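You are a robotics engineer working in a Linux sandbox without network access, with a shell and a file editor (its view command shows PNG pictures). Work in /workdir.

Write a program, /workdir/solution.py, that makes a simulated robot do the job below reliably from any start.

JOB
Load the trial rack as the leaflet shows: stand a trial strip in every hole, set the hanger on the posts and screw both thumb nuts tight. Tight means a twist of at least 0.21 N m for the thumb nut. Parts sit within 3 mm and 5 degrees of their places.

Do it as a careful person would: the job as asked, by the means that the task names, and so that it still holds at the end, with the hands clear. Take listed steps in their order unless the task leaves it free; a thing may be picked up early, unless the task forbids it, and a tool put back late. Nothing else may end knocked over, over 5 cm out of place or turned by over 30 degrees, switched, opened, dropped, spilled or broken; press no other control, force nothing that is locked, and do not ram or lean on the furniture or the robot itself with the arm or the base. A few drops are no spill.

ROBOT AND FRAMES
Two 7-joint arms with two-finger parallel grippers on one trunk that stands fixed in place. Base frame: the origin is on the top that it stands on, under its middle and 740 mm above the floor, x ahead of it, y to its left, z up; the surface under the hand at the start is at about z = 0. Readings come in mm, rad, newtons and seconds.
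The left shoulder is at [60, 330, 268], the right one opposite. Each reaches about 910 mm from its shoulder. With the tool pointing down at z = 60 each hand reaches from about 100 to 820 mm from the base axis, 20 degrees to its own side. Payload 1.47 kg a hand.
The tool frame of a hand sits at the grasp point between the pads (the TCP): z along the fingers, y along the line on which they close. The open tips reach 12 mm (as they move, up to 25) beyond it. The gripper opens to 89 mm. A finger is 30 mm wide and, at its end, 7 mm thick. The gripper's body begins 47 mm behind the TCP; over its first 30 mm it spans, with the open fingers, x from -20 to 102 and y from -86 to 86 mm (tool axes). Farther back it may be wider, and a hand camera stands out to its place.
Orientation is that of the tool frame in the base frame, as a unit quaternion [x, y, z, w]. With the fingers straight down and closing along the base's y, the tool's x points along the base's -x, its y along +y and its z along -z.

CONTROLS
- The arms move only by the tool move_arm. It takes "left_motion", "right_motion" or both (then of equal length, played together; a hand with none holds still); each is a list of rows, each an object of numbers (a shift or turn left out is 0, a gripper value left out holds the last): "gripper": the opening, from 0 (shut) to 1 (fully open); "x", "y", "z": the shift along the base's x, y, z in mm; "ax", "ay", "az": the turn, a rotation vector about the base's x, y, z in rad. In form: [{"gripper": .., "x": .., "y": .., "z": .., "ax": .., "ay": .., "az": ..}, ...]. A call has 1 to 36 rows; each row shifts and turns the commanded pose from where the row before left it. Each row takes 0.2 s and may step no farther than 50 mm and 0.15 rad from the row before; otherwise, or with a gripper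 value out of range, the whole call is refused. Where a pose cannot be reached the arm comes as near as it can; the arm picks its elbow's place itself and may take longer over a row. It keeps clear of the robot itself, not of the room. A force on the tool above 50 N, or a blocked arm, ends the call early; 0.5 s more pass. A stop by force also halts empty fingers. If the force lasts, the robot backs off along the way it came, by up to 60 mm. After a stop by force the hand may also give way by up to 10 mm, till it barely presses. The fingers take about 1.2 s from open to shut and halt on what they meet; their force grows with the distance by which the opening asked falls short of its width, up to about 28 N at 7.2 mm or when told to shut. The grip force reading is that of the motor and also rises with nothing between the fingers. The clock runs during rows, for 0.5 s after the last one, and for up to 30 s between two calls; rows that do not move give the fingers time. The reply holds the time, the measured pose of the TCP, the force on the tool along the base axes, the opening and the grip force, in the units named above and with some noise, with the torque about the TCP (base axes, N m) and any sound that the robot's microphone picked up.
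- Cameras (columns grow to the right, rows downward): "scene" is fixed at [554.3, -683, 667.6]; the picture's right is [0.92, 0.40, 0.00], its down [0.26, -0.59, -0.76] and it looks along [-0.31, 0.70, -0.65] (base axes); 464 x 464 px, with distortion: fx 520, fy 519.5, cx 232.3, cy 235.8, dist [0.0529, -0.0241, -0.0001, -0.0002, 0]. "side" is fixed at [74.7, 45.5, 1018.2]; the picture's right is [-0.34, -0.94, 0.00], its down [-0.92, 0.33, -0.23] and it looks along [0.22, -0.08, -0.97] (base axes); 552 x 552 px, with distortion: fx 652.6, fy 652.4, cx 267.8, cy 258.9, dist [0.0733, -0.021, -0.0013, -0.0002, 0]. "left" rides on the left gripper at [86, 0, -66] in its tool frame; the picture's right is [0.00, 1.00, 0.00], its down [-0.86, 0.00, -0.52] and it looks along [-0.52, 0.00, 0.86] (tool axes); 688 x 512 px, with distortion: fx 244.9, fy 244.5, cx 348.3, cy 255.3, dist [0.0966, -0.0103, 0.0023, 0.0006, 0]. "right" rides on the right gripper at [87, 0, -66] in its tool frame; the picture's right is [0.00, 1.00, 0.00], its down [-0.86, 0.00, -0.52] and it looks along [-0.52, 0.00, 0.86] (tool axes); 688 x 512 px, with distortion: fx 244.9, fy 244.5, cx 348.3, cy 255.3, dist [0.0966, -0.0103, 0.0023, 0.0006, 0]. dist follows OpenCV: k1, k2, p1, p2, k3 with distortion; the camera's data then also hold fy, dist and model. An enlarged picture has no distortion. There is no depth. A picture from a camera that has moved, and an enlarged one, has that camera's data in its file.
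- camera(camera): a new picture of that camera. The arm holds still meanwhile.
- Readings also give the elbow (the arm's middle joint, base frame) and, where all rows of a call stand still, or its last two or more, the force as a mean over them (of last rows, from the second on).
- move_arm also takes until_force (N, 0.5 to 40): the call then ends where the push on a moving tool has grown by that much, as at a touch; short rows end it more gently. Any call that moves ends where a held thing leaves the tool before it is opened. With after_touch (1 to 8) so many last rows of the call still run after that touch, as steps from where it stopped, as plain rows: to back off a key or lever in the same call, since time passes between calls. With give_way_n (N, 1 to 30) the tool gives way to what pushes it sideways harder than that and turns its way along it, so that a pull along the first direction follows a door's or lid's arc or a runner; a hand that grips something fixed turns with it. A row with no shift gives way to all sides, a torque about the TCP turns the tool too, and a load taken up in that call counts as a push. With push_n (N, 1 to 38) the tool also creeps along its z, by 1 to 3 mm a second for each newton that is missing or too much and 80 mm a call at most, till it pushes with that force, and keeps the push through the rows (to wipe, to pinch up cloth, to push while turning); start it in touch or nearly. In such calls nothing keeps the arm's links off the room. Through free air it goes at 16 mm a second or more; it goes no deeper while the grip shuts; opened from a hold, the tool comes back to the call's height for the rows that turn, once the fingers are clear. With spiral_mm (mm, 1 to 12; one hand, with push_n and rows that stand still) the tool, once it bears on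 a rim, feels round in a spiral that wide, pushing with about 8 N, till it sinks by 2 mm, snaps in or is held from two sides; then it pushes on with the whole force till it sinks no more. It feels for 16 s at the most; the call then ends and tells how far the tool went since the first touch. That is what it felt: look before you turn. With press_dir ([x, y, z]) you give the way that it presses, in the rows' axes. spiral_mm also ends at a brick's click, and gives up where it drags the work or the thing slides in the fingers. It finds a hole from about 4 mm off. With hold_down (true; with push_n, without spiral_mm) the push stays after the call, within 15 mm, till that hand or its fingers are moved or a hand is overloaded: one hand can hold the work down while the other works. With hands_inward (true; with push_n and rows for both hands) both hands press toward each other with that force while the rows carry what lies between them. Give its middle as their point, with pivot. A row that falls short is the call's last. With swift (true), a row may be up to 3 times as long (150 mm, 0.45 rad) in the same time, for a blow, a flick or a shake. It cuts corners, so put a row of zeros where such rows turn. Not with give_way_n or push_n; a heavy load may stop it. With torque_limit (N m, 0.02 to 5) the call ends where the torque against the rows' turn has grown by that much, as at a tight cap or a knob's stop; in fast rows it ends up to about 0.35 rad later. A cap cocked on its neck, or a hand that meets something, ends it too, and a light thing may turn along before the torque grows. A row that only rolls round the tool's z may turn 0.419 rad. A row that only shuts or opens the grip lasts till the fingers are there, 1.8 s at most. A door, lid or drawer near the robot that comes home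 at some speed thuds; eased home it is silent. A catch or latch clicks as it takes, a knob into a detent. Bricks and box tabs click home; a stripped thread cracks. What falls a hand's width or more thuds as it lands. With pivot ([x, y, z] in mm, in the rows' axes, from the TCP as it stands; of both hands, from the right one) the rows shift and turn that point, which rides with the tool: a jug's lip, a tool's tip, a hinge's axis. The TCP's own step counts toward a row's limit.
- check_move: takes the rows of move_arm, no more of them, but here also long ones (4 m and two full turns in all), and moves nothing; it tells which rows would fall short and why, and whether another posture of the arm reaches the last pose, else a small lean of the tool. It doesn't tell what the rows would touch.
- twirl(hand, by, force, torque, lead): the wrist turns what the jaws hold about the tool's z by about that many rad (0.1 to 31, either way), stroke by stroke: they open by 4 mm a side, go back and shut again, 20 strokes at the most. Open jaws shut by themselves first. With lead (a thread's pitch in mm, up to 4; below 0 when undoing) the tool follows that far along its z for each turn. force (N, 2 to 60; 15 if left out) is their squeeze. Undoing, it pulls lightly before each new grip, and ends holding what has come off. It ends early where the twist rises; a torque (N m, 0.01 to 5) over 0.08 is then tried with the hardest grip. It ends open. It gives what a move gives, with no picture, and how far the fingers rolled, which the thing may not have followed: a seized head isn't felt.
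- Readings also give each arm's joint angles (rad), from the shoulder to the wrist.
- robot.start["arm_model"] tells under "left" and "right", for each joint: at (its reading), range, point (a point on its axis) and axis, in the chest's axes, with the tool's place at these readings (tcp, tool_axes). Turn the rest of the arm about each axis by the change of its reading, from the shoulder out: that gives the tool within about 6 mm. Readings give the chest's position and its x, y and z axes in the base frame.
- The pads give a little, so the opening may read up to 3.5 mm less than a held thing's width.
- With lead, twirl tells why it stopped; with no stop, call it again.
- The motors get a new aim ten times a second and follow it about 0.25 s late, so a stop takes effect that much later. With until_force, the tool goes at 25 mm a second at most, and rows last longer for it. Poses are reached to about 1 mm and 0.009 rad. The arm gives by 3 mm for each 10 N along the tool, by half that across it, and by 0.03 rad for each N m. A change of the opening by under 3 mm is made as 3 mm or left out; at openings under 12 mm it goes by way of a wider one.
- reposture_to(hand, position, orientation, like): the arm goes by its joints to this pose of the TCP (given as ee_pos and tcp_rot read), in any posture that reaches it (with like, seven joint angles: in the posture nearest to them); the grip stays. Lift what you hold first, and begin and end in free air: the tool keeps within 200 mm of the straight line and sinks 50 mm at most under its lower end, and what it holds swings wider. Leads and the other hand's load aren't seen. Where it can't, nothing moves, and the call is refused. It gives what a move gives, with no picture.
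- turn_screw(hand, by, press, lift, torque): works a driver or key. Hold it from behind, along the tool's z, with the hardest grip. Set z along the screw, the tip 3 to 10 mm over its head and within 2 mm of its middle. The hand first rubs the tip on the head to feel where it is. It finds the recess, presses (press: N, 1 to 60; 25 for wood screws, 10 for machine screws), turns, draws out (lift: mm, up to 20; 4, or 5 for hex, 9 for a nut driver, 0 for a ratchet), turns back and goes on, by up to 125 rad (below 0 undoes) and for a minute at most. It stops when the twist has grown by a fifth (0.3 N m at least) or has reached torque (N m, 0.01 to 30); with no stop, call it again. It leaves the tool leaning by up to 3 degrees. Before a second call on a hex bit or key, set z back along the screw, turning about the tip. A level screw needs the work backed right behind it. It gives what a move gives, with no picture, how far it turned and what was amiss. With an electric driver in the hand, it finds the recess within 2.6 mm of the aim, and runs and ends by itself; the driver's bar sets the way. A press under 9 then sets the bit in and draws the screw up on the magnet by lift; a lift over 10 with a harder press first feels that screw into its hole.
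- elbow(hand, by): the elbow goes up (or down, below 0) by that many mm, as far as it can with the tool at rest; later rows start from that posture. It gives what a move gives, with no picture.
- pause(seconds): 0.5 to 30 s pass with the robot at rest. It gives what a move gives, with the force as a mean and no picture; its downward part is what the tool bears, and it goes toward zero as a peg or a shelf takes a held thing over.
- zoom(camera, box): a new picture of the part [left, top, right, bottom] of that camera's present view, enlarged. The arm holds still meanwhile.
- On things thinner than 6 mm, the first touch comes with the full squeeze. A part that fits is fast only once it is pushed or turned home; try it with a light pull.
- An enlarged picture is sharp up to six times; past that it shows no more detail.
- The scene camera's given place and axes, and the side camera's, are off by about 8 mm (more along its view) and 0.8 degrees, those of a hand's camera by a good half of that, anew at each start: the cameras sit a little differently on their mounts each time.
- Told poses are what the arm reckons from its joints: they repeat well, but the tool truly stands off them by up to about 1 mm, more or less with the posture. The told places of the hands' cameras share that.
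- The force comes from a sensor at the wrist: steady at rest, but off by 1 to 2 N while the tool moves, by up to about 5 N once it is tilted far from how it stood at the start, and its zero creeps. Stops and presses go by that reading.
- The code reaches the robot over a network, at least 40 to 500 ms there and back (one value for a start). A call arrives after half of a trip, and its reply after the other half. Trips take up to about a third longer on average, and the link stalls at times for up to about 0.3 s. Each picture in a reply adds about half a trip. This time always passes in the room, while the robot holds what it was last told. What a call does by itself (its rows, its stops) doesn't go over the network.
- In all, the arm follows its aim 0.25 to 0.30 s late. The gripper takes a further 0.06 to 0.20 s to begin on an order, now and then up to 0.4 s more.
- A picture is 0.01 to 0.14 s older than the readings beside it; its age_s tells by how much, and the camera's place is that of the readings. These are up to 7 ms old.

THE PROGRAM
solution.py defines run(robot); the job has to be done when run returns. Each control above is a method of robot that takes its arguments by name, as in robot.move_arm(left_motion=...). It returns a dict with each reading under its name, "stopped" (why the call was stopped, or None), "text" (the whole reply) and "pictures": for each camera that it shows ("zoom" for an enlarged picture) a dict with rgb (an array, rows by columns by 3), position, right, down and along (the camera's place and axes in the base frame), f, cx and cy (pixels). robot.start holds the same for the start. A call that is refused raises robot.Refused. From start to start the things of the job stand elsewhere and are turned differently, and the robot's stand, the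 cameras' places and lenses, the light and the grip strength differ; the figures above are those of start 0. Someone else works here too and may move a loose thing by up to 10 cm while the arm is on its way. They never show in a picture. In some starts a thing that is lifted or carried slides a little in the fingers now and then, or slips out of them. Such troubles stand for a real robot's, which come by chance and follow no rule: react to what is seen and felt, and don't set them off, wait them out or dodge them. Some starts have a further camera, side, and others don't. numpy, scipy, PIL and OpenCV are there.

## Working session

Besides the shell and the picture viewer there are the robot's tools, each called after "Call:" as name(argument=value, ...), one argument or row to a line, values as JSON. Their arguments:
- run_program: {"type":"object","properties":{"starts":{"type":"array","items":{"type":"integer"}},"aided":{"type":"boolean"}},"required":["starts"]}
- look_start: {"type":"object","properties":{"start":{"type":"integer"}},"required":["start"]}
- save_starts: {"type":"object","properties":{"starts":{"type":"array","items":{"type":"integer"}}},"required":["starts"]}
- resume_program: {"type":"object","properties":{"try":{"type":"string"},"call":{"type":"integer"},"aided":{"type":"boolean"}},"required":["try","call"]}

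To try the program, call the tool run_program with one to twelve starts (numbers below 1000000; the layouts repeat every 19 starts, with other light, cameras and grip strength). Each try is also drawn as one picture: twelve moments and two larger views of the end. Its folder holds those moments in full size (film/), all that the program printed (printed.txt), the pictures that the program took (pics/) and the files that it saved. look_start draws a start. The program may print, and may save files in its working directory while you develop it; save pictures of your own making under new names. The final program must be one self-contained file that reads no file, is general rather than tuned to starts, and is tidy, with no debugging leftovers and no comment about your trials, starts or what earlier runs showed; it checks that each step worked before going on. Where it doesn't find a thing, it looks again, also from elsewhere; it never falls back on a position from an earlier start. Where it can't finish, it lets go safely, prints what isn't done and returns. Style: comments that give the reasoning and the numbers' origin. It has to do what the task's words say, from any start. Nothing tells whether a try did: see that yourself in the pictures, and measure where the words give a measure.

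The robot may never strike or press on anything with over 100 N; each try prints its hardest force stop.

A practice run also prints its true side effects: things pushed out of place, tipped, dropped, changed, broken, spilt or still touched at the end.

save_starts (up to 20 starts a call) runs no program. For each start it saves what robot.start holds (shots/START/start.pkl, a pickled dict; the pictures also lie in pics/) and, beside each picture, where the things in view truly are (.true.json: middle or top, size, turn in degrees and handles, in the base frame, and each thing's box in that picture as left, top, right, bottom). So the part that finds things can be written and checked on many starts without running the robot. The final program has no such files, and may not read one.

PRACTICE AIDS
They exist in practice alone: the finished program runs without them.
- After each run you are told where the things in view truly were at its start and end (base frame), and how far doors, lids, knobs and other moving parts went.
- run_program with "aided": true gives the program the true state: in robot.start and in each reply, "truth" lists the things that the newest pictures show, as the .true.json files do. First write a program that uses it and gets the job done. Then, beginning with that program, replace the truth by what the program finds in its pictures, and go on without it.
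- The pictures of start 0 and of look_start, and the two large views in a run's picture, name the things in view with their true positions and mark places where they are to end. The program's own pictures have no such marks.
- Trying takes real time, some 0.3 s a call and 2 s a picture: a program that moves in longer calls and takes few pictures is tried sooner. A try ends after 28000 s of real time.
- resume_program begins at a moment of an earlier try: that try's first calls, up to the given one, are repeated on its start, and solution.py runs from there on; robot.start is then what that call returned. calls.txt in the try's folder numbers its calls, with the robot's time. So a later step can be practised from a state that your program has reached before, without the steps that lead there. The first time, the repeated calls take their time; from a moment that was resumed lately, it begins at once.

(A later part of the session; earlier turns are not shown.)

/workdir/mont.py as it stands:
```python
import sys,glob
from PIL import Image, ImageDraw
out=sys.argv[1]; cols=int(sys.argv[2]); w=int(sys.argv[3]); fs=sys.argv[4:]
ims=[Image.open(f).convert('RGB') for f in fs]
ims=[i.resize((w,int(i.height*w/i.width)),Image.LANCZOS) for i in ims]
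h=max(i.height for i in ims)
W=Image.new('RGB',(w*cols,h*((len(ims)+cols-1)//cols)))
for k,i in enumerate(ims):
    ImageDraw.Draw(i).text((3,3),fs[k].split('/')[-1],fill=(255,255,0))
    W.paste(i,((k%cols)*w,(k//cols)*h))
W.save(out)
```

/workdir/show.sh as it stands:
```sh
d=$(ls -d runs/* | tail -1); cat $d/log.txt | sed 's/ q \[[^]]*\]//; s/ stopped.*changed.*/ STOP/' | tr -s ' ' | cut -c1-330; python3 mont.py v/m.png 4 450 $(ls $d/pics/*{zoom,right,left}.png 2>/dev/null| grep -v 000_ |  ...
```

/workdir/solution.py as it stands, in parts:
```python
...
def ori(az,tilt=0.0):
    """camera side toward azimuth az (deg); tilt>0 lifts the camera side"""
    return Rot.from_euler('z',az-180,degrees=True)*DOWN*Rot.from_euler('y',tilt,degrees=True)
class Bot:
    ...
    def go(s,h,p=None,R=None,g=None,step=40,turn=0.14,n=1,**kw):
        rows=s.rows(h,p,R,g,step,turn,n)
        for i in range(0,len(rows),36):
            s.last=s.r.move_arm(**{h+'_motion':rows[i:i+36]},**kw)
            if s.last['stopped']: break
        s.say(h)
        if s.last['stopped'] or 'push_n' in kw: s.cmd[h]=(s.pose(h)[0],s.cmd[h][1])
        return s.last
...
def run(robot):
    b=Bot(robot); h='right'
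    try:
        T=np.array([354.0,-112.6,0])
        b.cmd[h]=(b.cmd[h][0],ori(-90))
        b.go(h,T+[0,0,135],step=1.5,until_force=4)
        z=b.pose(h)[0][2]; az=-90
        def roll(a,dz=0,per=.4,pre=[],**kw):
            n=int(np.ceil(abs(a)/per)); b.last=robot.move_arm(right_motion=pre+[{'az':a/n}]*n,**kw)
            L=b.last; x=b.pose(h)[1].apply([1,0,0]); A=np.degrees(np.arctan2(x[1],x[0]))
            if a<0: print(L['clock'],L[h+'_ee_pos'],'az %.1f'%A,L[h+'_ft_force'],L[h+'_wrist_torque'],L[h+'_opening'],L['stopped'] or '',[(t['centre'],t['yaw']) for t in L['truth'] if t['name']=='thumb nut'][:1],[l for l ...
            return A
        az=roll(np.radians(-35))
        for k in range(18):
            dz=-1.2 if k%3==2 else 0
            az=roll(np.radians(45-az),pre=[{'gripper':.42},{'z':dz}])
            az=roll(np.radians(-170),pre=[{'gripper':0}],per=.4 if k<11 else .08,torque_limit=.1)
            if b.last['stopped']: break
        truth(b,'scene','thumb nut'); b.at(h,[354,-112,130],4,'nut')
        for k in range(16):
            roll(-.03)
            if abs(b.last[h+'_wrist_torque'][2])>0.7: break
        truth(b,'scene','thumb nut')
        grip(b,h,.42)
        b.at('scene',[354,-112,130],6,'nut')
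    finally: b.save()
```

Call:
resume_program(
  try="011_start0",
  call=85,
  aided=true,
)

```text
start 0: the program crashed; ended at 218 s after 27 calls; force stops 0; side effects: none; picture: runs/013_start0/film.png
truly, at the start (base frame, mm): trial strip middle [250.0, 213.0, 14.0], turned -92.0 degrees; trial strip middle [282.0, 211.0, 14.0], turned -90.0 degrees; trial strip middle [316.0, 212.0, 14.0], turned -89.0 degrees; trial strip middle [350.0, 218.0, 14.0], turned -85.0 degrees; trial strip middle [384.0, 217.0, 14.0], turned -87.0 degrees; trial strip middle [423.0, 209.0, 14.0], turned -86.0 degrees; trial strip middle [452.0, 220.0, 14.0], turned -85.0 degrees; trial strip middle [264.0, -260.0, 14.0], turned -90.0 degrees; trial strip middle [299.0, -258.0, 14.0], turned -93.0 degrees; trial strip middle [333.0, -255.0, 14.0], turned -89.0 degrees; trial strip middle [368.0, -255.0, 14.0], turned -97.0 degrees; trial strip middle [401.0, -253.0, 14.0], turned -95.0 degrees; trial strip middle [454.0, -253.0, 14.0], turned -87.0 degrees; rack hanger middle [124.0, -46.0, 66.0], turned 77.0 degrees; thumb nut middle [217.0, -35.0, 7.0], turned 67.0 degrees; thumb nut middle [572.0, -225.0, 7.0], turned -130.0 degrees
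truly, at the end (base frame, mm): trial strip middle [250.0, 213.0, 14.0], turned -92.0 degrees; trial strip middle [282.0, 211.0, 14.0], turned -90.0 degrees; trial strip middle [316.0, 212.0, 14.0], turned -89.0 degrees; trial strip middle [350.0, 218.0, 14.0], turned -85.0 degrees; trial strip middle [384.0, 217.0, 14.0], turned -87.0 degrees; trial strip middle [423.0, 209.0, 14.0], turned -86.0 degrees; trial strip middle [452.0, 220.0, 14.0], turned -85.0 degrees; trial strip middle [264.0, -260.0, 14.0], turned -90.0 degrees; trial strip middle [299.0, -258.0, 14.0], turned -93.0 degrees; trial strip middle [333.0, -255.0, 14.0], turned -89.0 degrees; trial strip middle [368.0, -255.0, 14.0], turned -97.0 degrees; trial strip middle [401.0, -253.0, 14.0], turned -95.0 degrees; trial strip middle [454.0, -253.0, 14.0], turned -87.0 degrees; rack hanger middle [355.0, -19.0, 178.0], turned -90.0 degrees; thumb nut middle [354.0, -113.0, 123.0], turned -48.0 degrees; thumb nut middle [572.0, -225.0, 7.0], turned -130.0 degrees
Traceback (most recent call last):
  File "solution.py", line 80, in run
    az=roll(np.radians(-170),pre=[{'gripper':0}],per=.4 if k<11 else .08,torque_limit=.1)
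  File "solution.py", line 72, in roll
    n=int(np.ceil(abs(a)/per)); b.last=robot.move_arm(right_motion=pre+[{'az':a/n}]*n,**kw)
                                       ~~~~~~~~~~~~~~^^^^^^^^^^^^^^^^^^^^^^^^^^^^^^^^^^^^^^
Refused: the rows must be a list of 1 to 36 entries
```

```bash
cd /workdir && bash show.sh
```

```text
135.3 right [ 354.2 -112.8 147. ] err [ 0.2 -0.2 12. ] [0.001 0.004 0.003] F [-0.3, 0.0, 0.4] T [0.01, 0.04, 0.01] op 26.0 28.2 STOP
136.7 [353.7, -113.0, 146.9] az -125.0 [0.6, -0.4, -0.1] [0.07, 0.02, 0.0] 26.0 [([354.0, -114.0, 128.0], 32.0)] []
143.3 [353.9, -112.8, 147.1] az -125.2 [0.7, -0.4, 0.0] [0.0, 0.0, 0.0] 26.0 [([354.0, -113.0, 127.0], -148.0)] []
150.1 [353.6, -112.8, 147.0] az -125.0 [0.3, -0.4, 0.1] [-0.01, 0.02, 0.01] 26.0 [([354.0, -113.0, 127.0], 33.0)] []
157.3 [353.4, -113.3, 145.6] az -124.8 [-0.6, -0.8, 0.4] [-0.01, 0.02, 0.04] 27.1 [([354.0, -113.0, 126.0], -137.0)] []
164.2 [353.6, -113.3, 145.9] az -125.0 [-2.0, -1.3, 1.0] [0.02, 0.02, 0.04] 28.1 [([354.0, -113.0, 126.0], 52.0)] []
171.3 [354.0, -113.1, 145.9] az -124.8 [0.0, -0.3, 0.1] [0.02, -0.01, 0.0] 27.6 [([355.0, -113.0, 125.0], -117.0)] []
178.2 [353.9, -113.4, 144.7] az -125.2 [0.0, -0.5, 0.1] [0.04, 0.03, 0.0] 26.0 [([355.0, -113.0, 125.0], 78.0)] []
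185.6 [353.9, -113.2, 144.6] az -124.6 [-0.6, -0.1, 0.5] [-0.02, -0.08, 0.03] 27.1 [([355.0, -113.0, 125.0], -93.0)] []
193.2 [353.7, -113.1, 144.5] az -125.2 [-0.3, -0.8, 0.2] [0.06, -0.01, 0.04] 28.1 [([355.0, -113.0, 124.0], 97.0)] []
199.8 [353.9, -112.8, 143.3] az -125.0 [-0.3, -0.4, 0.3] [0.03, 0.02, 0.0] 27.6 [([355.0, -113.0, 124.0], -73.0)] []
206.6 [353.8, -112.7, 143.3] az -125.0 [-1.4, -0.4, 0.6] [-0.02, -0.08, -0.02] 26.0 [([354.0, -113.0, 123.0], 123.0)] []
213.7 [353.8, -112.7, 143.3] az -125.0 [0.0, -0.3, 0.1] [0.08, 0.04, 0.01] 27.1 [([354.0, -113.0, 123.0], -48.0)] []
Traceback (most recent call last):
  File "/workdir/mont.py", line 6, in <module>
    h=max(i.height for i in ims)
ValueError: max() iterable argument is empty
```

```bash
cd /workdir && tail -2 runs/013_start0/calls.txt; python3 - <<'EOF'
s=open('solution.py').read()
s=s.replace("        b.cmd[h]=(b.cmd[h][0],ori(-90))\n        b.go(h,T+[0,0,135],step=1.5,until_force=4)\n","").replace("        az=roll(np.radians(-35))\n","        az=-125\n").replace("per=.4 if k<11 else .08","per=.1")
open('solution.py','w').write(s)
EOF
```

```text
110 213.7 s move_arm
111 217.0 s move_arm
```

Call:
resume_program(
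  try="013_start0",
  call=111,
  aided=true,
)

```text
start 0: the program ran to its end; ended at 444 s after 58 calls; force stops 0; side effects: trial rack tipped; picture: runs/014_start0/film.png
truly, at the start (base frame, mm): trial strip middle [250.0, 213.0, 14.0], turned -92.0 degrees; trial strip middle [282.0, 211.0, 14.0], turned -90.0 degrees; trial strip middle [316.0, 212.0, 14.0], turned -89.0 degrees; trial strip middle [350.0, 218.0, 14.0], turned -85.0 degrees; trial strip middle [384.0, 217.0, 14.0], turned -87.0 degrees; trial strip middle [423.0, 209.0, 14.0], turned -86.0 degrees; trial strip middle [452.0, 220.0, 14.0], turned -85.0 degrees; trial strip middle [264.0, -260.0, 14.0], turned -90.0 degrees; trial strip middle [299.0, -258.0, 14.0], turned -93.0 degrees; trial strip middle [333.0, -255.0, 14.0], turned -89.0 degrees; trial strip middle [368.0, -255.0, 14.0], turned -97.0 degrees; trial strip middle [401.0, -253.0, 14.0], turned -95.0 degrees; trial strip middle [454.0, -253.0, 14.0], turned -87.0 degrees; rack hanger middle [124.0, -46.0, 66.0], turned 77.0 degrees; thumb nut middle [217.0, -35.0, 7.0], turned 67.0 degrees; thumb nut middle [572.0, -225.0, 7.0], turned -130.0 degrees
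truly, at the end (base frame, mm): trial strip middle [250.0, 213.0, 14.0], turned -92.0 degrees; trial strip middle [282.0, 211.0, 14.0], turned -90.0 degrees; trial strip middle [316.0, 212.0, 14.0], turned -89.0 degrees; trial strip middle [350.0, 218.0, 14.0], turned -85.0 degrees; trial strip middle [384.0, 217.0, 14.0], turned -87.0 degrees; trial strip middle [423.0, 209.0, 14.0], turned -86.0 degrees; trial strip middle [452.0, 220.0, 14.0], turned -85.0 degrees; trial strip middle [264.0, -260.0, 14.0], turned -90.0 degrees; trial strip middle [299.0, -258.0, 14.0], turned -93.0 degrees; trial strip middle [333.0, -255.0, 14.0], turned -89.0 degrees; trial strip middle [368.0, -255.0, 14.0], turned -97.0 degrees; trial strip middle [401.0, -253.0, 14.0], turned -95.0 degrees; trial strip middle [454.0, -253.0, 14.0], turned -87.0 degrees; rack hanger middle [195.0, -54.0, 27.0], turned -76.0 degrees; thumb nut middle [270.0, -132.0, 40.0], turned 172.0 degrees; thumb nut middle [572.0, -225.0, 7.0], turned -130.0 degrees
```

```bash
cd /workdir && bash show.sh
```

```text
228.9 [353.6, -113.2, 142.4] az 44.9 [0.2, -0.1, 0.3] [0.02, 0.03, 0.01] 0.0 [([270.0, -132.0, 40.0], 172.0)] []
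238.8 [353.7, -113.0, 142.4] az -125.0 [0.0, -0.3, 0.3] [0.04, 0.01, 0.01] 0.0 [([270.0, -132.0, 40.0], 172.0)] []
250.0 [353.5, -112.7, 141.6] az -125.4 [-0.2, -0.2, 0.1] [0.02, -0.01, 0.02] 0.0 [([270.0, -132.0, 40.0], 172.0)] []
261.3 [353.5, -112.8, 141.1] az -124.8 [-0.1, -0.2, 0.1] [0.04, -0.01, 0.02] 0.0 [([270.0, -132.0, 40.0], 172.0)] []
272.7 [353.6, -112.8, 141.3] az -125.2 [-0.2, -0.3, -0.1] [0.05, -0.02, 0.01] 0.0 [([270.0, -132.0, 40.0], 172.0)] []
284.0 [353.7, -113.0, 139.7] az -125.1 [-0.1, -0.1, 0.0] [0.01, 0.0, 0.02] 0.0 [([270.0, -132.0, 40.0], 172.0)] []
295.5 [353.7, -113.0, 139.8] az -125.2 [-0.3, -0.4, 0.3] [0.05, -0.03, 0.03] 0.0 [([270.0, -132.0, 40.0], 172.0)] []
306.7 [353.9, -113.2, 139.7] az -125.0 [-0.1, -0.3, 0.4] [0.04, -0.01, 0.03] 0.0 [([270.0, -132.0, 40.0], 172.0)] []
318.1 [354.2, -112.8, 138.5] az -125.2 [0.1, -0.3, 0.1] [0.05, 0.0, 0.03] 0.0 [([270.0, -132.0, 40.0], 172.0)] []
329.5 [354.2, -112.5, 138.5] az -125.1 [-0.1, -0.2, 0.0] [0.04, -0.02, 0.02] 0.0 [([270.0, -132.0, 40.0], 172.0)] []
341.1 [354.1, -112.7, 139.2] az -125.2 [0.0, -0.1, -0.1] [0.03, 0.01, 0.03] 0.0 [([270.0, -132.0, 40.0], 172.0)] []
352.7 [354.0, -113.1, 137.5] az -124.7 [0.1, 0.3, -0.1] [-0.02, 0.0, 0.03] 0.0 [([270.0, -132.0, 40.0], 172.0)] []
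364.0 [353.6, -112.6, 137.6] az -125.2 [0.0, -0.2, -0.2] [0.03, 0.0, 0.01] 0.0 [([270.0, -132.0, 40.0], 172.0)] []
375.8 [354.3, -113.1, 137.4] az -125.0 [0.0, -0.2, -0.1] [0.04, 0.0, 0.02] 0.0 [([270.0, -132.0, 40.0], 172.0)] []
387.0 [354.0, -113.3, 136.4] az -125.1 [0.0, -0.4, -0.3] [0.06, 0.0, 0.02] 0.0 [([270.0, -132.0, 40.0], 172.0)] []
398.3 [354.0, -112.9, 136.2] az -124.9 [0.1, 0.0, -0.3] [0.0, 0.01, 0.02] 0.0 [([270.0, -132.0, 40.0], 172.0)] []
409.7 [353.8, -112.9, 136.5] az -125.4 [0.2, -0.1, -0.1] [0.02, 0.03, 0.02] 0.0 [([270.0, -132.0, 40.0], 172.0)] []
421.2 [353.5, -113.1, 135.2] az -125.3 [-0.1, -0.1, -0.3] [0.03, -0.02, 0.03] 0.0 [([270.0, -132.0, 40.0], 172.0)] []
 TRUTH [([270.0, -132.0, 40.0], 172.0, 103, [28.0, 28.0, 14.0], [24.0, 56.0])]
423.4 [353.5, -113.2, 135.1] az -126.7 [0.0, -0.2, -0.2] [0.04, -0.01, 0.02] 0.0 [([270.0, -132.0, 40.0], 172.0)] []
424.6 [353.5, -113.2, 135.1] az -128.4 [0.0, -0.4, -0.1] [0.06, -0.01, 0.02] 0.0 [([270.0, -132.0, 40.0], 172.0)] []
425.7 [353.5, -113.1, 135.1] az -130.1 [0.2, -0.3, -0.2] [0.06, 0.03, 0.02] 0.0 [([270.0, -132.0, 40.0], 172.0)] []
426.8 [353.4, -113.1, 135.0] az -132.0 [0.2, 0.1, 0.1] [-0.02, 0.03, 0.02] 0.0 [([270.0, -132.0, 40.0], 172.0)] []
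428.0 [353.5, -113.1, 135.0] az -133.5 [-0.1, 0.1, -0.3] [0.0, -0.02, 0.02] 0.0 [([270.0, -132.0, 40.0], 172.0)] []
429.2 [353.5, -113.1, 135.0] az -135.2 [-0.2, -0.2, 0.0] [0.03, -0.05, 0.03] 0.0 [([270.0, -132.0, 40.0], 172.0)] []
430.3 [353.5, -113.2, 135.0] az -137.2 [-0.3, -0.2, -0.2] [0.03, -0.05, 0.02] 0.0 [([270.0, -132.0, 40.0], 172.0)] []
431.4 [353.5, -113.2, 135.0] az -138.7 [-0.2, -0.4, 0.0] [0.06, -0.04, 0.02] 0.0 [([270.0, -132.0, 40.0], 172.0)] []
432.6 [354.1, -113.1, 135.2] az -140.5 [-0.3, -0.4, -0.6] [0.06, -0.04, 0.01] 0.0 [([270.0, -132.0, 40.0], 172.0)] []
433.8 [353.5, -113.2, 135.7] az -142.4 [0.0, -0.2, -0.4] [0.03, -0.01, 0.02] 0.0 [([270.0, -132.0, 40.0], 172.0)] []
434.9 [353.5, -113.2, 135.7] az -144.0 [-0.1, -0.3, -0.2] [0.06, -0.02, 0.02] 0.0 [([270.0, -132.0, 40.0], 172.0)] []
436.1 [353.5, -113.2, 135.7] az -145.7 [0.0, 0.0, -0.3] [0.01, 0.0, 0.02] 0.0 [([270.0, -132.0, 40.0], 172.0)] []
437.2 [353.5, -113.0, 135.5] az -147.5 [-0.2, -0.2, -0.5] [0.04, -0.04, 0.01] 0.0 [([270.0, -132.0, 40.0], 172.0)] []
438.3 [353.9, -113.3, 135.7] az -149.1 [-0.2, -0.3, -0.1] [0.05, -0.03, 0.02] 0.0 [([270.0, -132.0, 40.0], 172.0)] []
439.4 [353.7, -113.1, 135.6] az -150.8 [0.2, -0.1, -0.3] [0.02, 0.02, 0.02] 0.0 [([270.0, -132.0, 40.0], 172.0)] []
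440.6 [354.0, -113.3, 135.6] az -152.5 [0.1, -0.4, -0.4] [0.07, 0.02, 0.01] 0.0 [([270.0, -132.0, 40.0], 172.0)] []
 TRUTH [([270.0, -132.0, 40.0], 172.0, 103, [28.0, 28.0, 14.0], [24.0, 56.0])]
443.1 right [ 353.9 -113.1 135.6] err [ 0.2 0.3 -6.8] [-0.008 0.006 2.836] F [0.2, -0.4, -0.2] T [0.07, 0.03, 0.01] op 36.8 0.0 
```

Call:
resume_program(
  try="013_start0",
  call=110,
  aided=true,
)

```text
start 0: the program ran to its end; ended at 258 s after 26 calls; force stops 0; side effects: none; picture: runs/015_start0/film.png
truly, at the start (base frame, mm): trial strip middle [250.0, 213.0, 14.0], turned -92.0 degrees; trial strip middle [282.0, 211.0, 14.0], turned -90.0 degrees; trial strip middle [316.0, 212.0, 14.0], turned -89.0 degrees; trial strip middle [350.0, 218.0, 14.0], turned -85.0 degrees; trial strip middle [384.0, 217.0, 14.0], turned -87.0 degrees; trial strip middle [423.0, 209.0, 14.0], turned -86.0 degrees; trial strip middle [452.0, 220.0, 14.0], turned -85.0 degrees; trial strip middle [264.0, -260.0, 14.0], turned -90.0 degrees; trial strip middle [299.0, -258.0, 14.0], turned -93.0 degrees; trial strip middle [333.0, -255.0, 14.0], turned -89.0 degrees; trial strip middle [368.0, -255.0, 14.0], turned -97.0 degrees; trial strip middle [401.0, -253.0, 14.0], turned -95.0 degrees; trial strip middle [454.0, -253.0, 14.0], turned -87.0 degrees; rack hanger middle [124.0, -46.0, 66.0], turned 77.0 degrees; thumb nut middle [217.0, -35.0, 7.0], turned 67.0 degrees; thumb nut middle [572.0, -225.0, 7.0], turned -130.0 degrees
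truly, at the end (base frame, mm): trial strip middle [250.0, 213.0, 14.0], turned -92.0 degrees; trial strip middle [282.0, 211.0, 14.0], turned -90.0 degrees; trial strip middle [316.0, 212.0, 14.0], turned -89.0 degrees; trial strip middle [350.0, 218.0, 14.0], turned -85.0 degrees; trial strip middle [384.0, 217.0, 14.0], turned -87.0 degrees; trial strip middle [423.0, 209.0, 14.0], turned -86.0 degrees; trial strip middle [452.0, 220.0, 14.0], turned -85.0 degrees; trial strip middle [264.0, -260.0, 14.0], turned -90.0 degrees; trial strip middle [299.0, -258.0, 14.0], turned -93.0 degrees; trial strip middle [333.0, -255.0, 14.0], turned -89.0 degrees; trial strip middle [368.0, -255.0, 14.0], turned -97.0 degrees; trial strip middle [401.0, -253.0, 14.0], turned -95.0 degrees; trial strip middle [454.0, -253.0, 14.0], turned -87.0 degrees; rack hanger middle [355.0, -19.0, 178.0], turned -91.0 degrees; thumb nut middle [354.0, -113.0, 122.0], turned 37.0 degrees; thumb nut middle [572.0, -225.0, 7.0], turned -130.0 degrees
```

```bash
cd /workdir && bash show.sh
```

```text
226.1 [353.6, -112.9, 143.3] az -124.9 [-0.4, -0.2, 0.1] [0.0, -0.01, 0.02] 28.1 [([354.0, -113.0, 122.0], 142.0)] []
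235.1 [353.5, -112.7, 143.2] az -50.2 [0.0, -0.2, 0.6] [-0.03, -0.01, -0.04] 26.0 stopped in row 20 (right hand): the torque grew by the amount asked; the commanded pose is now the measured one [([354.0, -113.0, 122.0], 61.0)] []
 TRUTH [([354.0, -113.0, 122.0], 61.0, 0, [28.0, 28.0, 14.0], [115.0, 129.0])]
237.4 [353.5, -112.7, 143.2] az -51.4 [0.0, -0.4, 0.4] [0.05, -0.01, 0.1] 26.0 [([354.0, -113.0, 122.0], 60.0)] []
238.6 [353.5, -112.7, 143.2] az -53.0 [0.2, -0.4, 0.5] [0.09, 0.02, 0.16] 26.0 [([354.0, -113.0, 122.0], 59.0)] []
239.7 [353.5, -112.7, 143.2] az -54.8 [0.0, -0.2, 0.1] [0.06, -0.02, 0.14] 26.0 [([354.0, -113.0, 122.0], 57.0)] []
240.9 [353.5, -112.7, 143.2] az -56.5 [-0.1, -0.2, 0.3] [0.06, 0.01, 0.17] 26.0 [([354.0, -113.0, 122.0], 55.0)] []
242.1 [353.5, -112.7, 143.2] az -58.5 [0.0, -0.3, 0.3] [0.05, 0.02, 0.14] 26.0 [([354.0, -113.0, 122.0], 54.0)] []
243.2 [353.5, -112.7, 143.2] az -59.9 [-0.2, -0.5, 0.5] [-0.01, -0.01, 0.21] 26.0 [([354.0, -113.0, 122.0], 52.0)] []
244.3 [353.5, -112.6, 143.2] az -61.8 [0.2, -0.5, 0.6] [0.04, 0.04, 0.2] 26.0 [([354.0, -113.0, 122.0], 51.0)] []
245.5 [353.5, -112.6, 143.2] az -63.2 [0.4, -0.6, 0.0] [0.02, 0.02, 0.27] 26.0 [([354.0, -113.0, 122.0], 49.0)] []
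246.6 [353.4, -112.5, 143.2] az -65.0 [-0.4, -0.3, 0.4] [0.04, -0.01, 0.22] 26.0 [([354.0, -113.0, 122.0], 48.0)] []
247.8 [353.4, -112.5, 143.2] az -66.6 [-0.3, -0.1, 0.2] [0.05, 0.01, 0.27] 26.0 [([354.0, -113.0, 122.0], 46.0)] []
248.9 [353.3, -112.5, 143.2] az -68.4 [-0.9, 0.0, 0.4] [0.02, 0.0, 0.32] 26.0 [([354.0, -113.0, 122.0], 45.0)] []
250.1 [353.3, -112.5, 143.2] az -70.0 [-0.3, 0.0, 0.1] [0.06, -0.01, 0.33] 26.0 [([354.0, -113.0, 122.0], 43.0)] []
251.2 [353.2, -112.4, 143.2] az -71.6 [0.1, -0.3, -0.1] [0.07, 0.04, 0.36] 26.0 [([354.0, -113.0, 122.0], 42.0)] []
252.3 [353.2, -112.4, 143.2] az -73.3 [-0.2, -0.9, 0.4] [0.04, -0.01, 0.42] 26.0 [([354.0, -113.0, 122.0], 41.0)] []
253.5 [353.2, -112.4, 143.2] az -74.9 [-0.4, -0.8, 0.6] [-0.02, -0.03, 0.49] 26.0 [([354.0, -113.0, 122.0], 39.0)] []
254.7 [353.2, -112.3, 143.1] az -76.5 [0.0, -0.8, 0.0] [0.04, -0.01, 0.46] 26.0 [([354.0, -113.0, 122.0], 38.0)] []
 TRUTH [([354.0, -113.0, 122.0], 38.0, 0, [28.0, 28.0, 14.0], [115.0, 129.0])]
256.8 right [ 353.3 -112.3 143.1] err [-0.4 0.6 -0.2] [ 0. -0.002 0.83 ] F [-0.1, -0.3, -0.1] T [0.03, -0.01, 0.02] op 37.3 0.0 
```

```bash
cd /workdir; ls; echo; cat base.py; echo ------; cat geo.py; echo ------; cat kin.py; echo -----; cat mont.py
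```

```text
a1.py
a2.py
a3.py
a4.py
a5.py
a6.py
base.py
c0left.npy
cal0.pkl
geo.py
kin.py
mont.py
obs5.pkl
pics
runs
shots
show.sh
solution.py
start0
v

import numpy as np, pickle, cv2
from scipy.spatial.transform import Rotation as Rot
DOWN=Rot.from_quat([0,1,0,0])
def ori(az,tilt=0.0):
    """camera side toward azimuth az (deg); tilt>0 lifts the camera side"""
    return Rot.from_euler('z',az-180,degrees=True)*DOWN*Rot.from_euler('y',tilt,degrees=True)
class Bot:
    def __init__(s,robot):
        s.r=robot; s.last=robot.start; s.log=[]
        s.last=s.last if 'left_ee_pos' in s.last else robot.pause(seconds=.5); s.cmd={h:s.pose(h) for h in('left','right')}; s.fixed={c:robot.camera(camera=c)['pictures'][c] for c in('scene',)}
    def pose(s,h): return np.array(s.last[h+'_ee_pos'],float),Rot.from_quat(s.last[h+'_tcp_rot'])
    def rows(s,h,p=None,R=None,g=None,step=40,turn=0.14,n=1):
        p0,R0=s.cmd[h]
        p=p0 if p is None else np.array(p,float); R=R0 if R is None else R
        d=p-p0; w=(R*R0.inv()).as_rotvec()
        n=int(max(n,np.ceil(np.linalg.norm(d)/step),np.ceil(np.linalg.norm(w)/turn)))
        row=dict(zip(('x','y','z','ax','ay','az'),map(float,np.r_[d,w]/n)))
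        if g is not None: row['gripper']=g
        s.cmd[h]=(p,R)
        return [dict(row) for _ in range(n)]
    def go(s,h,p=None,R=None,g=None,step=40,turn=0.14,n=1,**kw):
        rows=s.rows(h,p,R,g,step,turn,n)
        for i in range(0,len(rows),36):
            s.last=s.r.move_arm(**{h+'_motion':rows[i:i+36]},**kw)
            if s.last['stopped']: break
        s.say(h)
        if s.last['stopped'] or 'push_n' in kw: s.cmd[h]=(s.pose(h)[0],s.cmd[h][1])
        return s.last
    def say(s,h):
        L=s.last; P,Q=s.pose(h)
        print('%.1f'%L['clock'],h,P,'err',np.round(P-s.cmd[h][0],1),np.round((Q*s.cmd[h][1].inv()).as_rotvec(),3),'F',L[h+'_ft_force'],'T',L[h+'_wrist_torque'],'op',L[h+'_opening'],L[h+'_grip_force'],'q',np.round(L[h+'_joint angles'],2),L['stopped'] or '',{k:v for k,v in L.items() if not k.startswith(('left','right','chest')) and k not in('stopped','text','clock','truth','pictures')} or '')
    def cam(s,c,tag=''):
        r=s.r.camera(camera=c); p=r['pictures'][c]; s.keep(c,p,tag); return p
    def keep(s,c,p,tag):
        s.log.append(dict(p,cam=c,tag=tag,read={k:v for k,v in s.last.items() if k not in('pictures','text','arm_model')}))
    def zoom(s,c,box,tag=''):
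        r=s.r.zoom(camera=c,box=[int(round(b)) for b in box]); p=r['pictures']['zoom']; s.keep(c,p,tag); return p
    def campose(s,c):
        p=s.fixed.get(c)
        if c not in('left','right'): return p['position'],np.array([p['right'],p['down'],p['along']]),p['f'],p['cx'],p['cy'],p['rgb'].shape
        P,Q=s.pose(c)
        return P+Q.apply([86.5,0,-66]),Q.apply([[0,1,0],[-.857,0,-.515],[-.515,0,.857]]),245,346,256,(512,688)
    def at(s,c,X,k,tag=''):
        C,M,f,cx,cy,sh=s.campose(c); v=M@(np.array(X,float)-C)
        u,w=cx+f*v[0]/v[2],cy+f*v[1]/v[2]; a,b=sh[1]/k/2,sh[0]/k/2
        u=np.clip(u,a,sh[1]-a); w=np.clip(w,b,sh[0]-b)
        return s.zoom(c,[u-a,w-b,u+a,w+b],tag)
    def save(s): pickle.dump(s.log,open('log.pkl','wb'))
def view(X,az,tilt,d,off=(-.35,0,.937)):
    R=ori(az,tilt); return np.array(X,float)-R.apply(np.array([86.5,0,-66])+d*np.array(off)),R
import builtins
def print(*a):
    with open('log.txt','a') as f: builtins.print(*a,file=f)
def pause(b,h,t=0.5):
    b.last=b.r.pause(seconds=t); b.say(h)
def grip(b,h,g):
    b.last=b.r.move_arm(**{h+'_motion':[{'gripper':g}]}); b.say(h)
def truth(b,c='side',name='trial strip',zmin=20):
    r=b.r.camera(camera=c); print('   TRUTH',[(t['centre'],t['yaw'],t['tilt'],t['size'],t['foot_top_z']) for t in r.get('truth',[]) if t['name']==name and t['centre'][2]>zmin])
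def swing(b,h,p,a0,a1,g=None):
    n=int(np.ceil(abs(a1-a0)/90)); p0=b.cmd[h][0]
    for k in range(1,n+1): b.go(h,p0+(np.array(p)-p0)*k/n,ori(a0+(a1-a0)*k/n),g=g)
def extra(r): print([l for l in r['text'].split('\n') if not l.startswith(('left','right','chest','clock'))])
------
import numpy as np, pickle, cv2
from scipy.spatial.transform import Rotation as Rot
from scipy.optimize import least_squares
np.set_printoptions(precision=2,suppress=True,linewidth=170)
def axes(p):
    M=np.array([p['right'],p['down'],p['along']]); U,_,V=np.linalg.svd(M); return U@V
def corr(p,c=np.zeros(6)):
    M=axes(p); return p['position']+M.T@c[:3], Rot.from_rotvec(c[3:6]).as_matrix().T@M
def proj(p,X,c=np.zeros(6)):
    C,M=corr(p,c); v=(np.atleast_2d(X)-C)@M.T; x=v[:,:2]/v[:,2:]
    if 'dist' in p:
        k1,k2,p1,p2,_=p['dist']; a,b=x.T; r=a*a+b*b; s=1+k1*r+k2*r*r
        x=np.c_[a*s+2*p1*a*b+p2*(r+2*a*a),b*s+p1*(r+2*b*b)+2*p2*a*b]
    return x*[p['f'],p.get('fy',p['f'])]+[p['cx'],p['cy']]
def ray(p,uv,c=np.zeros(6)):
    C,M=corr(p,c); uv=np.atleast_2d(np.array(uv,float))
    K=np.array([[p['f'],0,p['cx']],[0,p.get('fy',p['f']),p['cy']],[0,0,1]])
    x=cv2.undistortPoints(uv[:,None],K,p.get('dist'))[:,0]
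    return C,np.c_[x,np.ones(len(x))]@M
def plane(p,uv,z,c=np.zeros(6),ax=2):
    C,d=ray(p,uv,c); return C+d*((z-C[ax])/d[:,ax])[:,None]
def tri(obs):
    A=np.zeros((3,3));b=np.zeros(3)
    for p,uv,c in obs:
        C,d=ray(p,uv,c); d=d[0]/np.linalg.norm(d); N=np.eye(3)-np.outer(d,d); A+=N;b+=N@C
    return np.linalg.solve(A,b)
def ortho(p,O,U,V,nu,nv,res,c=np.zeros(6)):
    a,b=np.meshgrid(np.arange(nu)*res,np.arange(nv)*res)
    X=np.array(O)+a[...,None]*np.array(U)+b[...,None]*np.array(V)
    uv=proj(p,X.reshape(-1,3),c).reshape(nv,nu,2).astype(np.float32)
    return cv2.remap(p['rgb'],uv,None,cv2.INTER_LINEAR)
def grid(im,res,o0,o1,s0=1,s1=1,step=10):
    im=im.copy()
    for ax,o,s in((0,o0,s0),(1,o1,s1)):
        n=im.shape[1-ax]
        for v in range(-500,700,step):
            k=int(round((v-o)*s/res))
            if 0<=k<n:
                if ax==0: im[::4,k]=(255,255,0); cv2.putText(im,str(v),(k+1,10),0,0.33,(255,0,0))
                else: im[k,::4]=(255,255,0); cv2.putText(im,str(v),(1,k-1),0,0.33,(255,0,0))
    return im
------
import numpy as np
from scipy.spatial.transform import Rotation as Rot
def fk(m,q,frames=False):
    R=np.eye(3);t=np.array([0,0,268.]);F=[]
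    for a,p,d in zip(np.array(m['axis']),np.array(m['point']),np.array(q)-m['at']):
        a=a/np.linalg.norm(a); F.append((R@p+t,R@a)); S=Rot.from_rotvec(a*d).as_matrix(); t=t+R@(p-S@p); R=R@S
    out=(R@m['tcp']+t,R@np.array(m['tool_axes']).T)
    return out+(F,) if frames else out
-----
import sys,glob
from PIL import Image, ImageDraw
out=sys.argv[1]; cols=int(sys.argv[2]); w=int(sys.argv[3]); fs=sys.argv[4:]
ims=[Image.open(f).convert('RGB') for f in fs]
ims=[i.resize((w,int(i.height*w/i.width)),Image.LANCZOS) for i in ims]
h=max(i.height for i in ims)
W=Image.new('RGB',(w*cols,h*((len(ims)+cols-1)//cols)))
for k,i in enumerate(ims):
    ImageDraw.Draw(i).text((3,3),fs[k].split('/')[-1],fill=(255,255,0))
    W.paste(i,((k%cols)*w,(k//cols)*h))
W.save(out)
```

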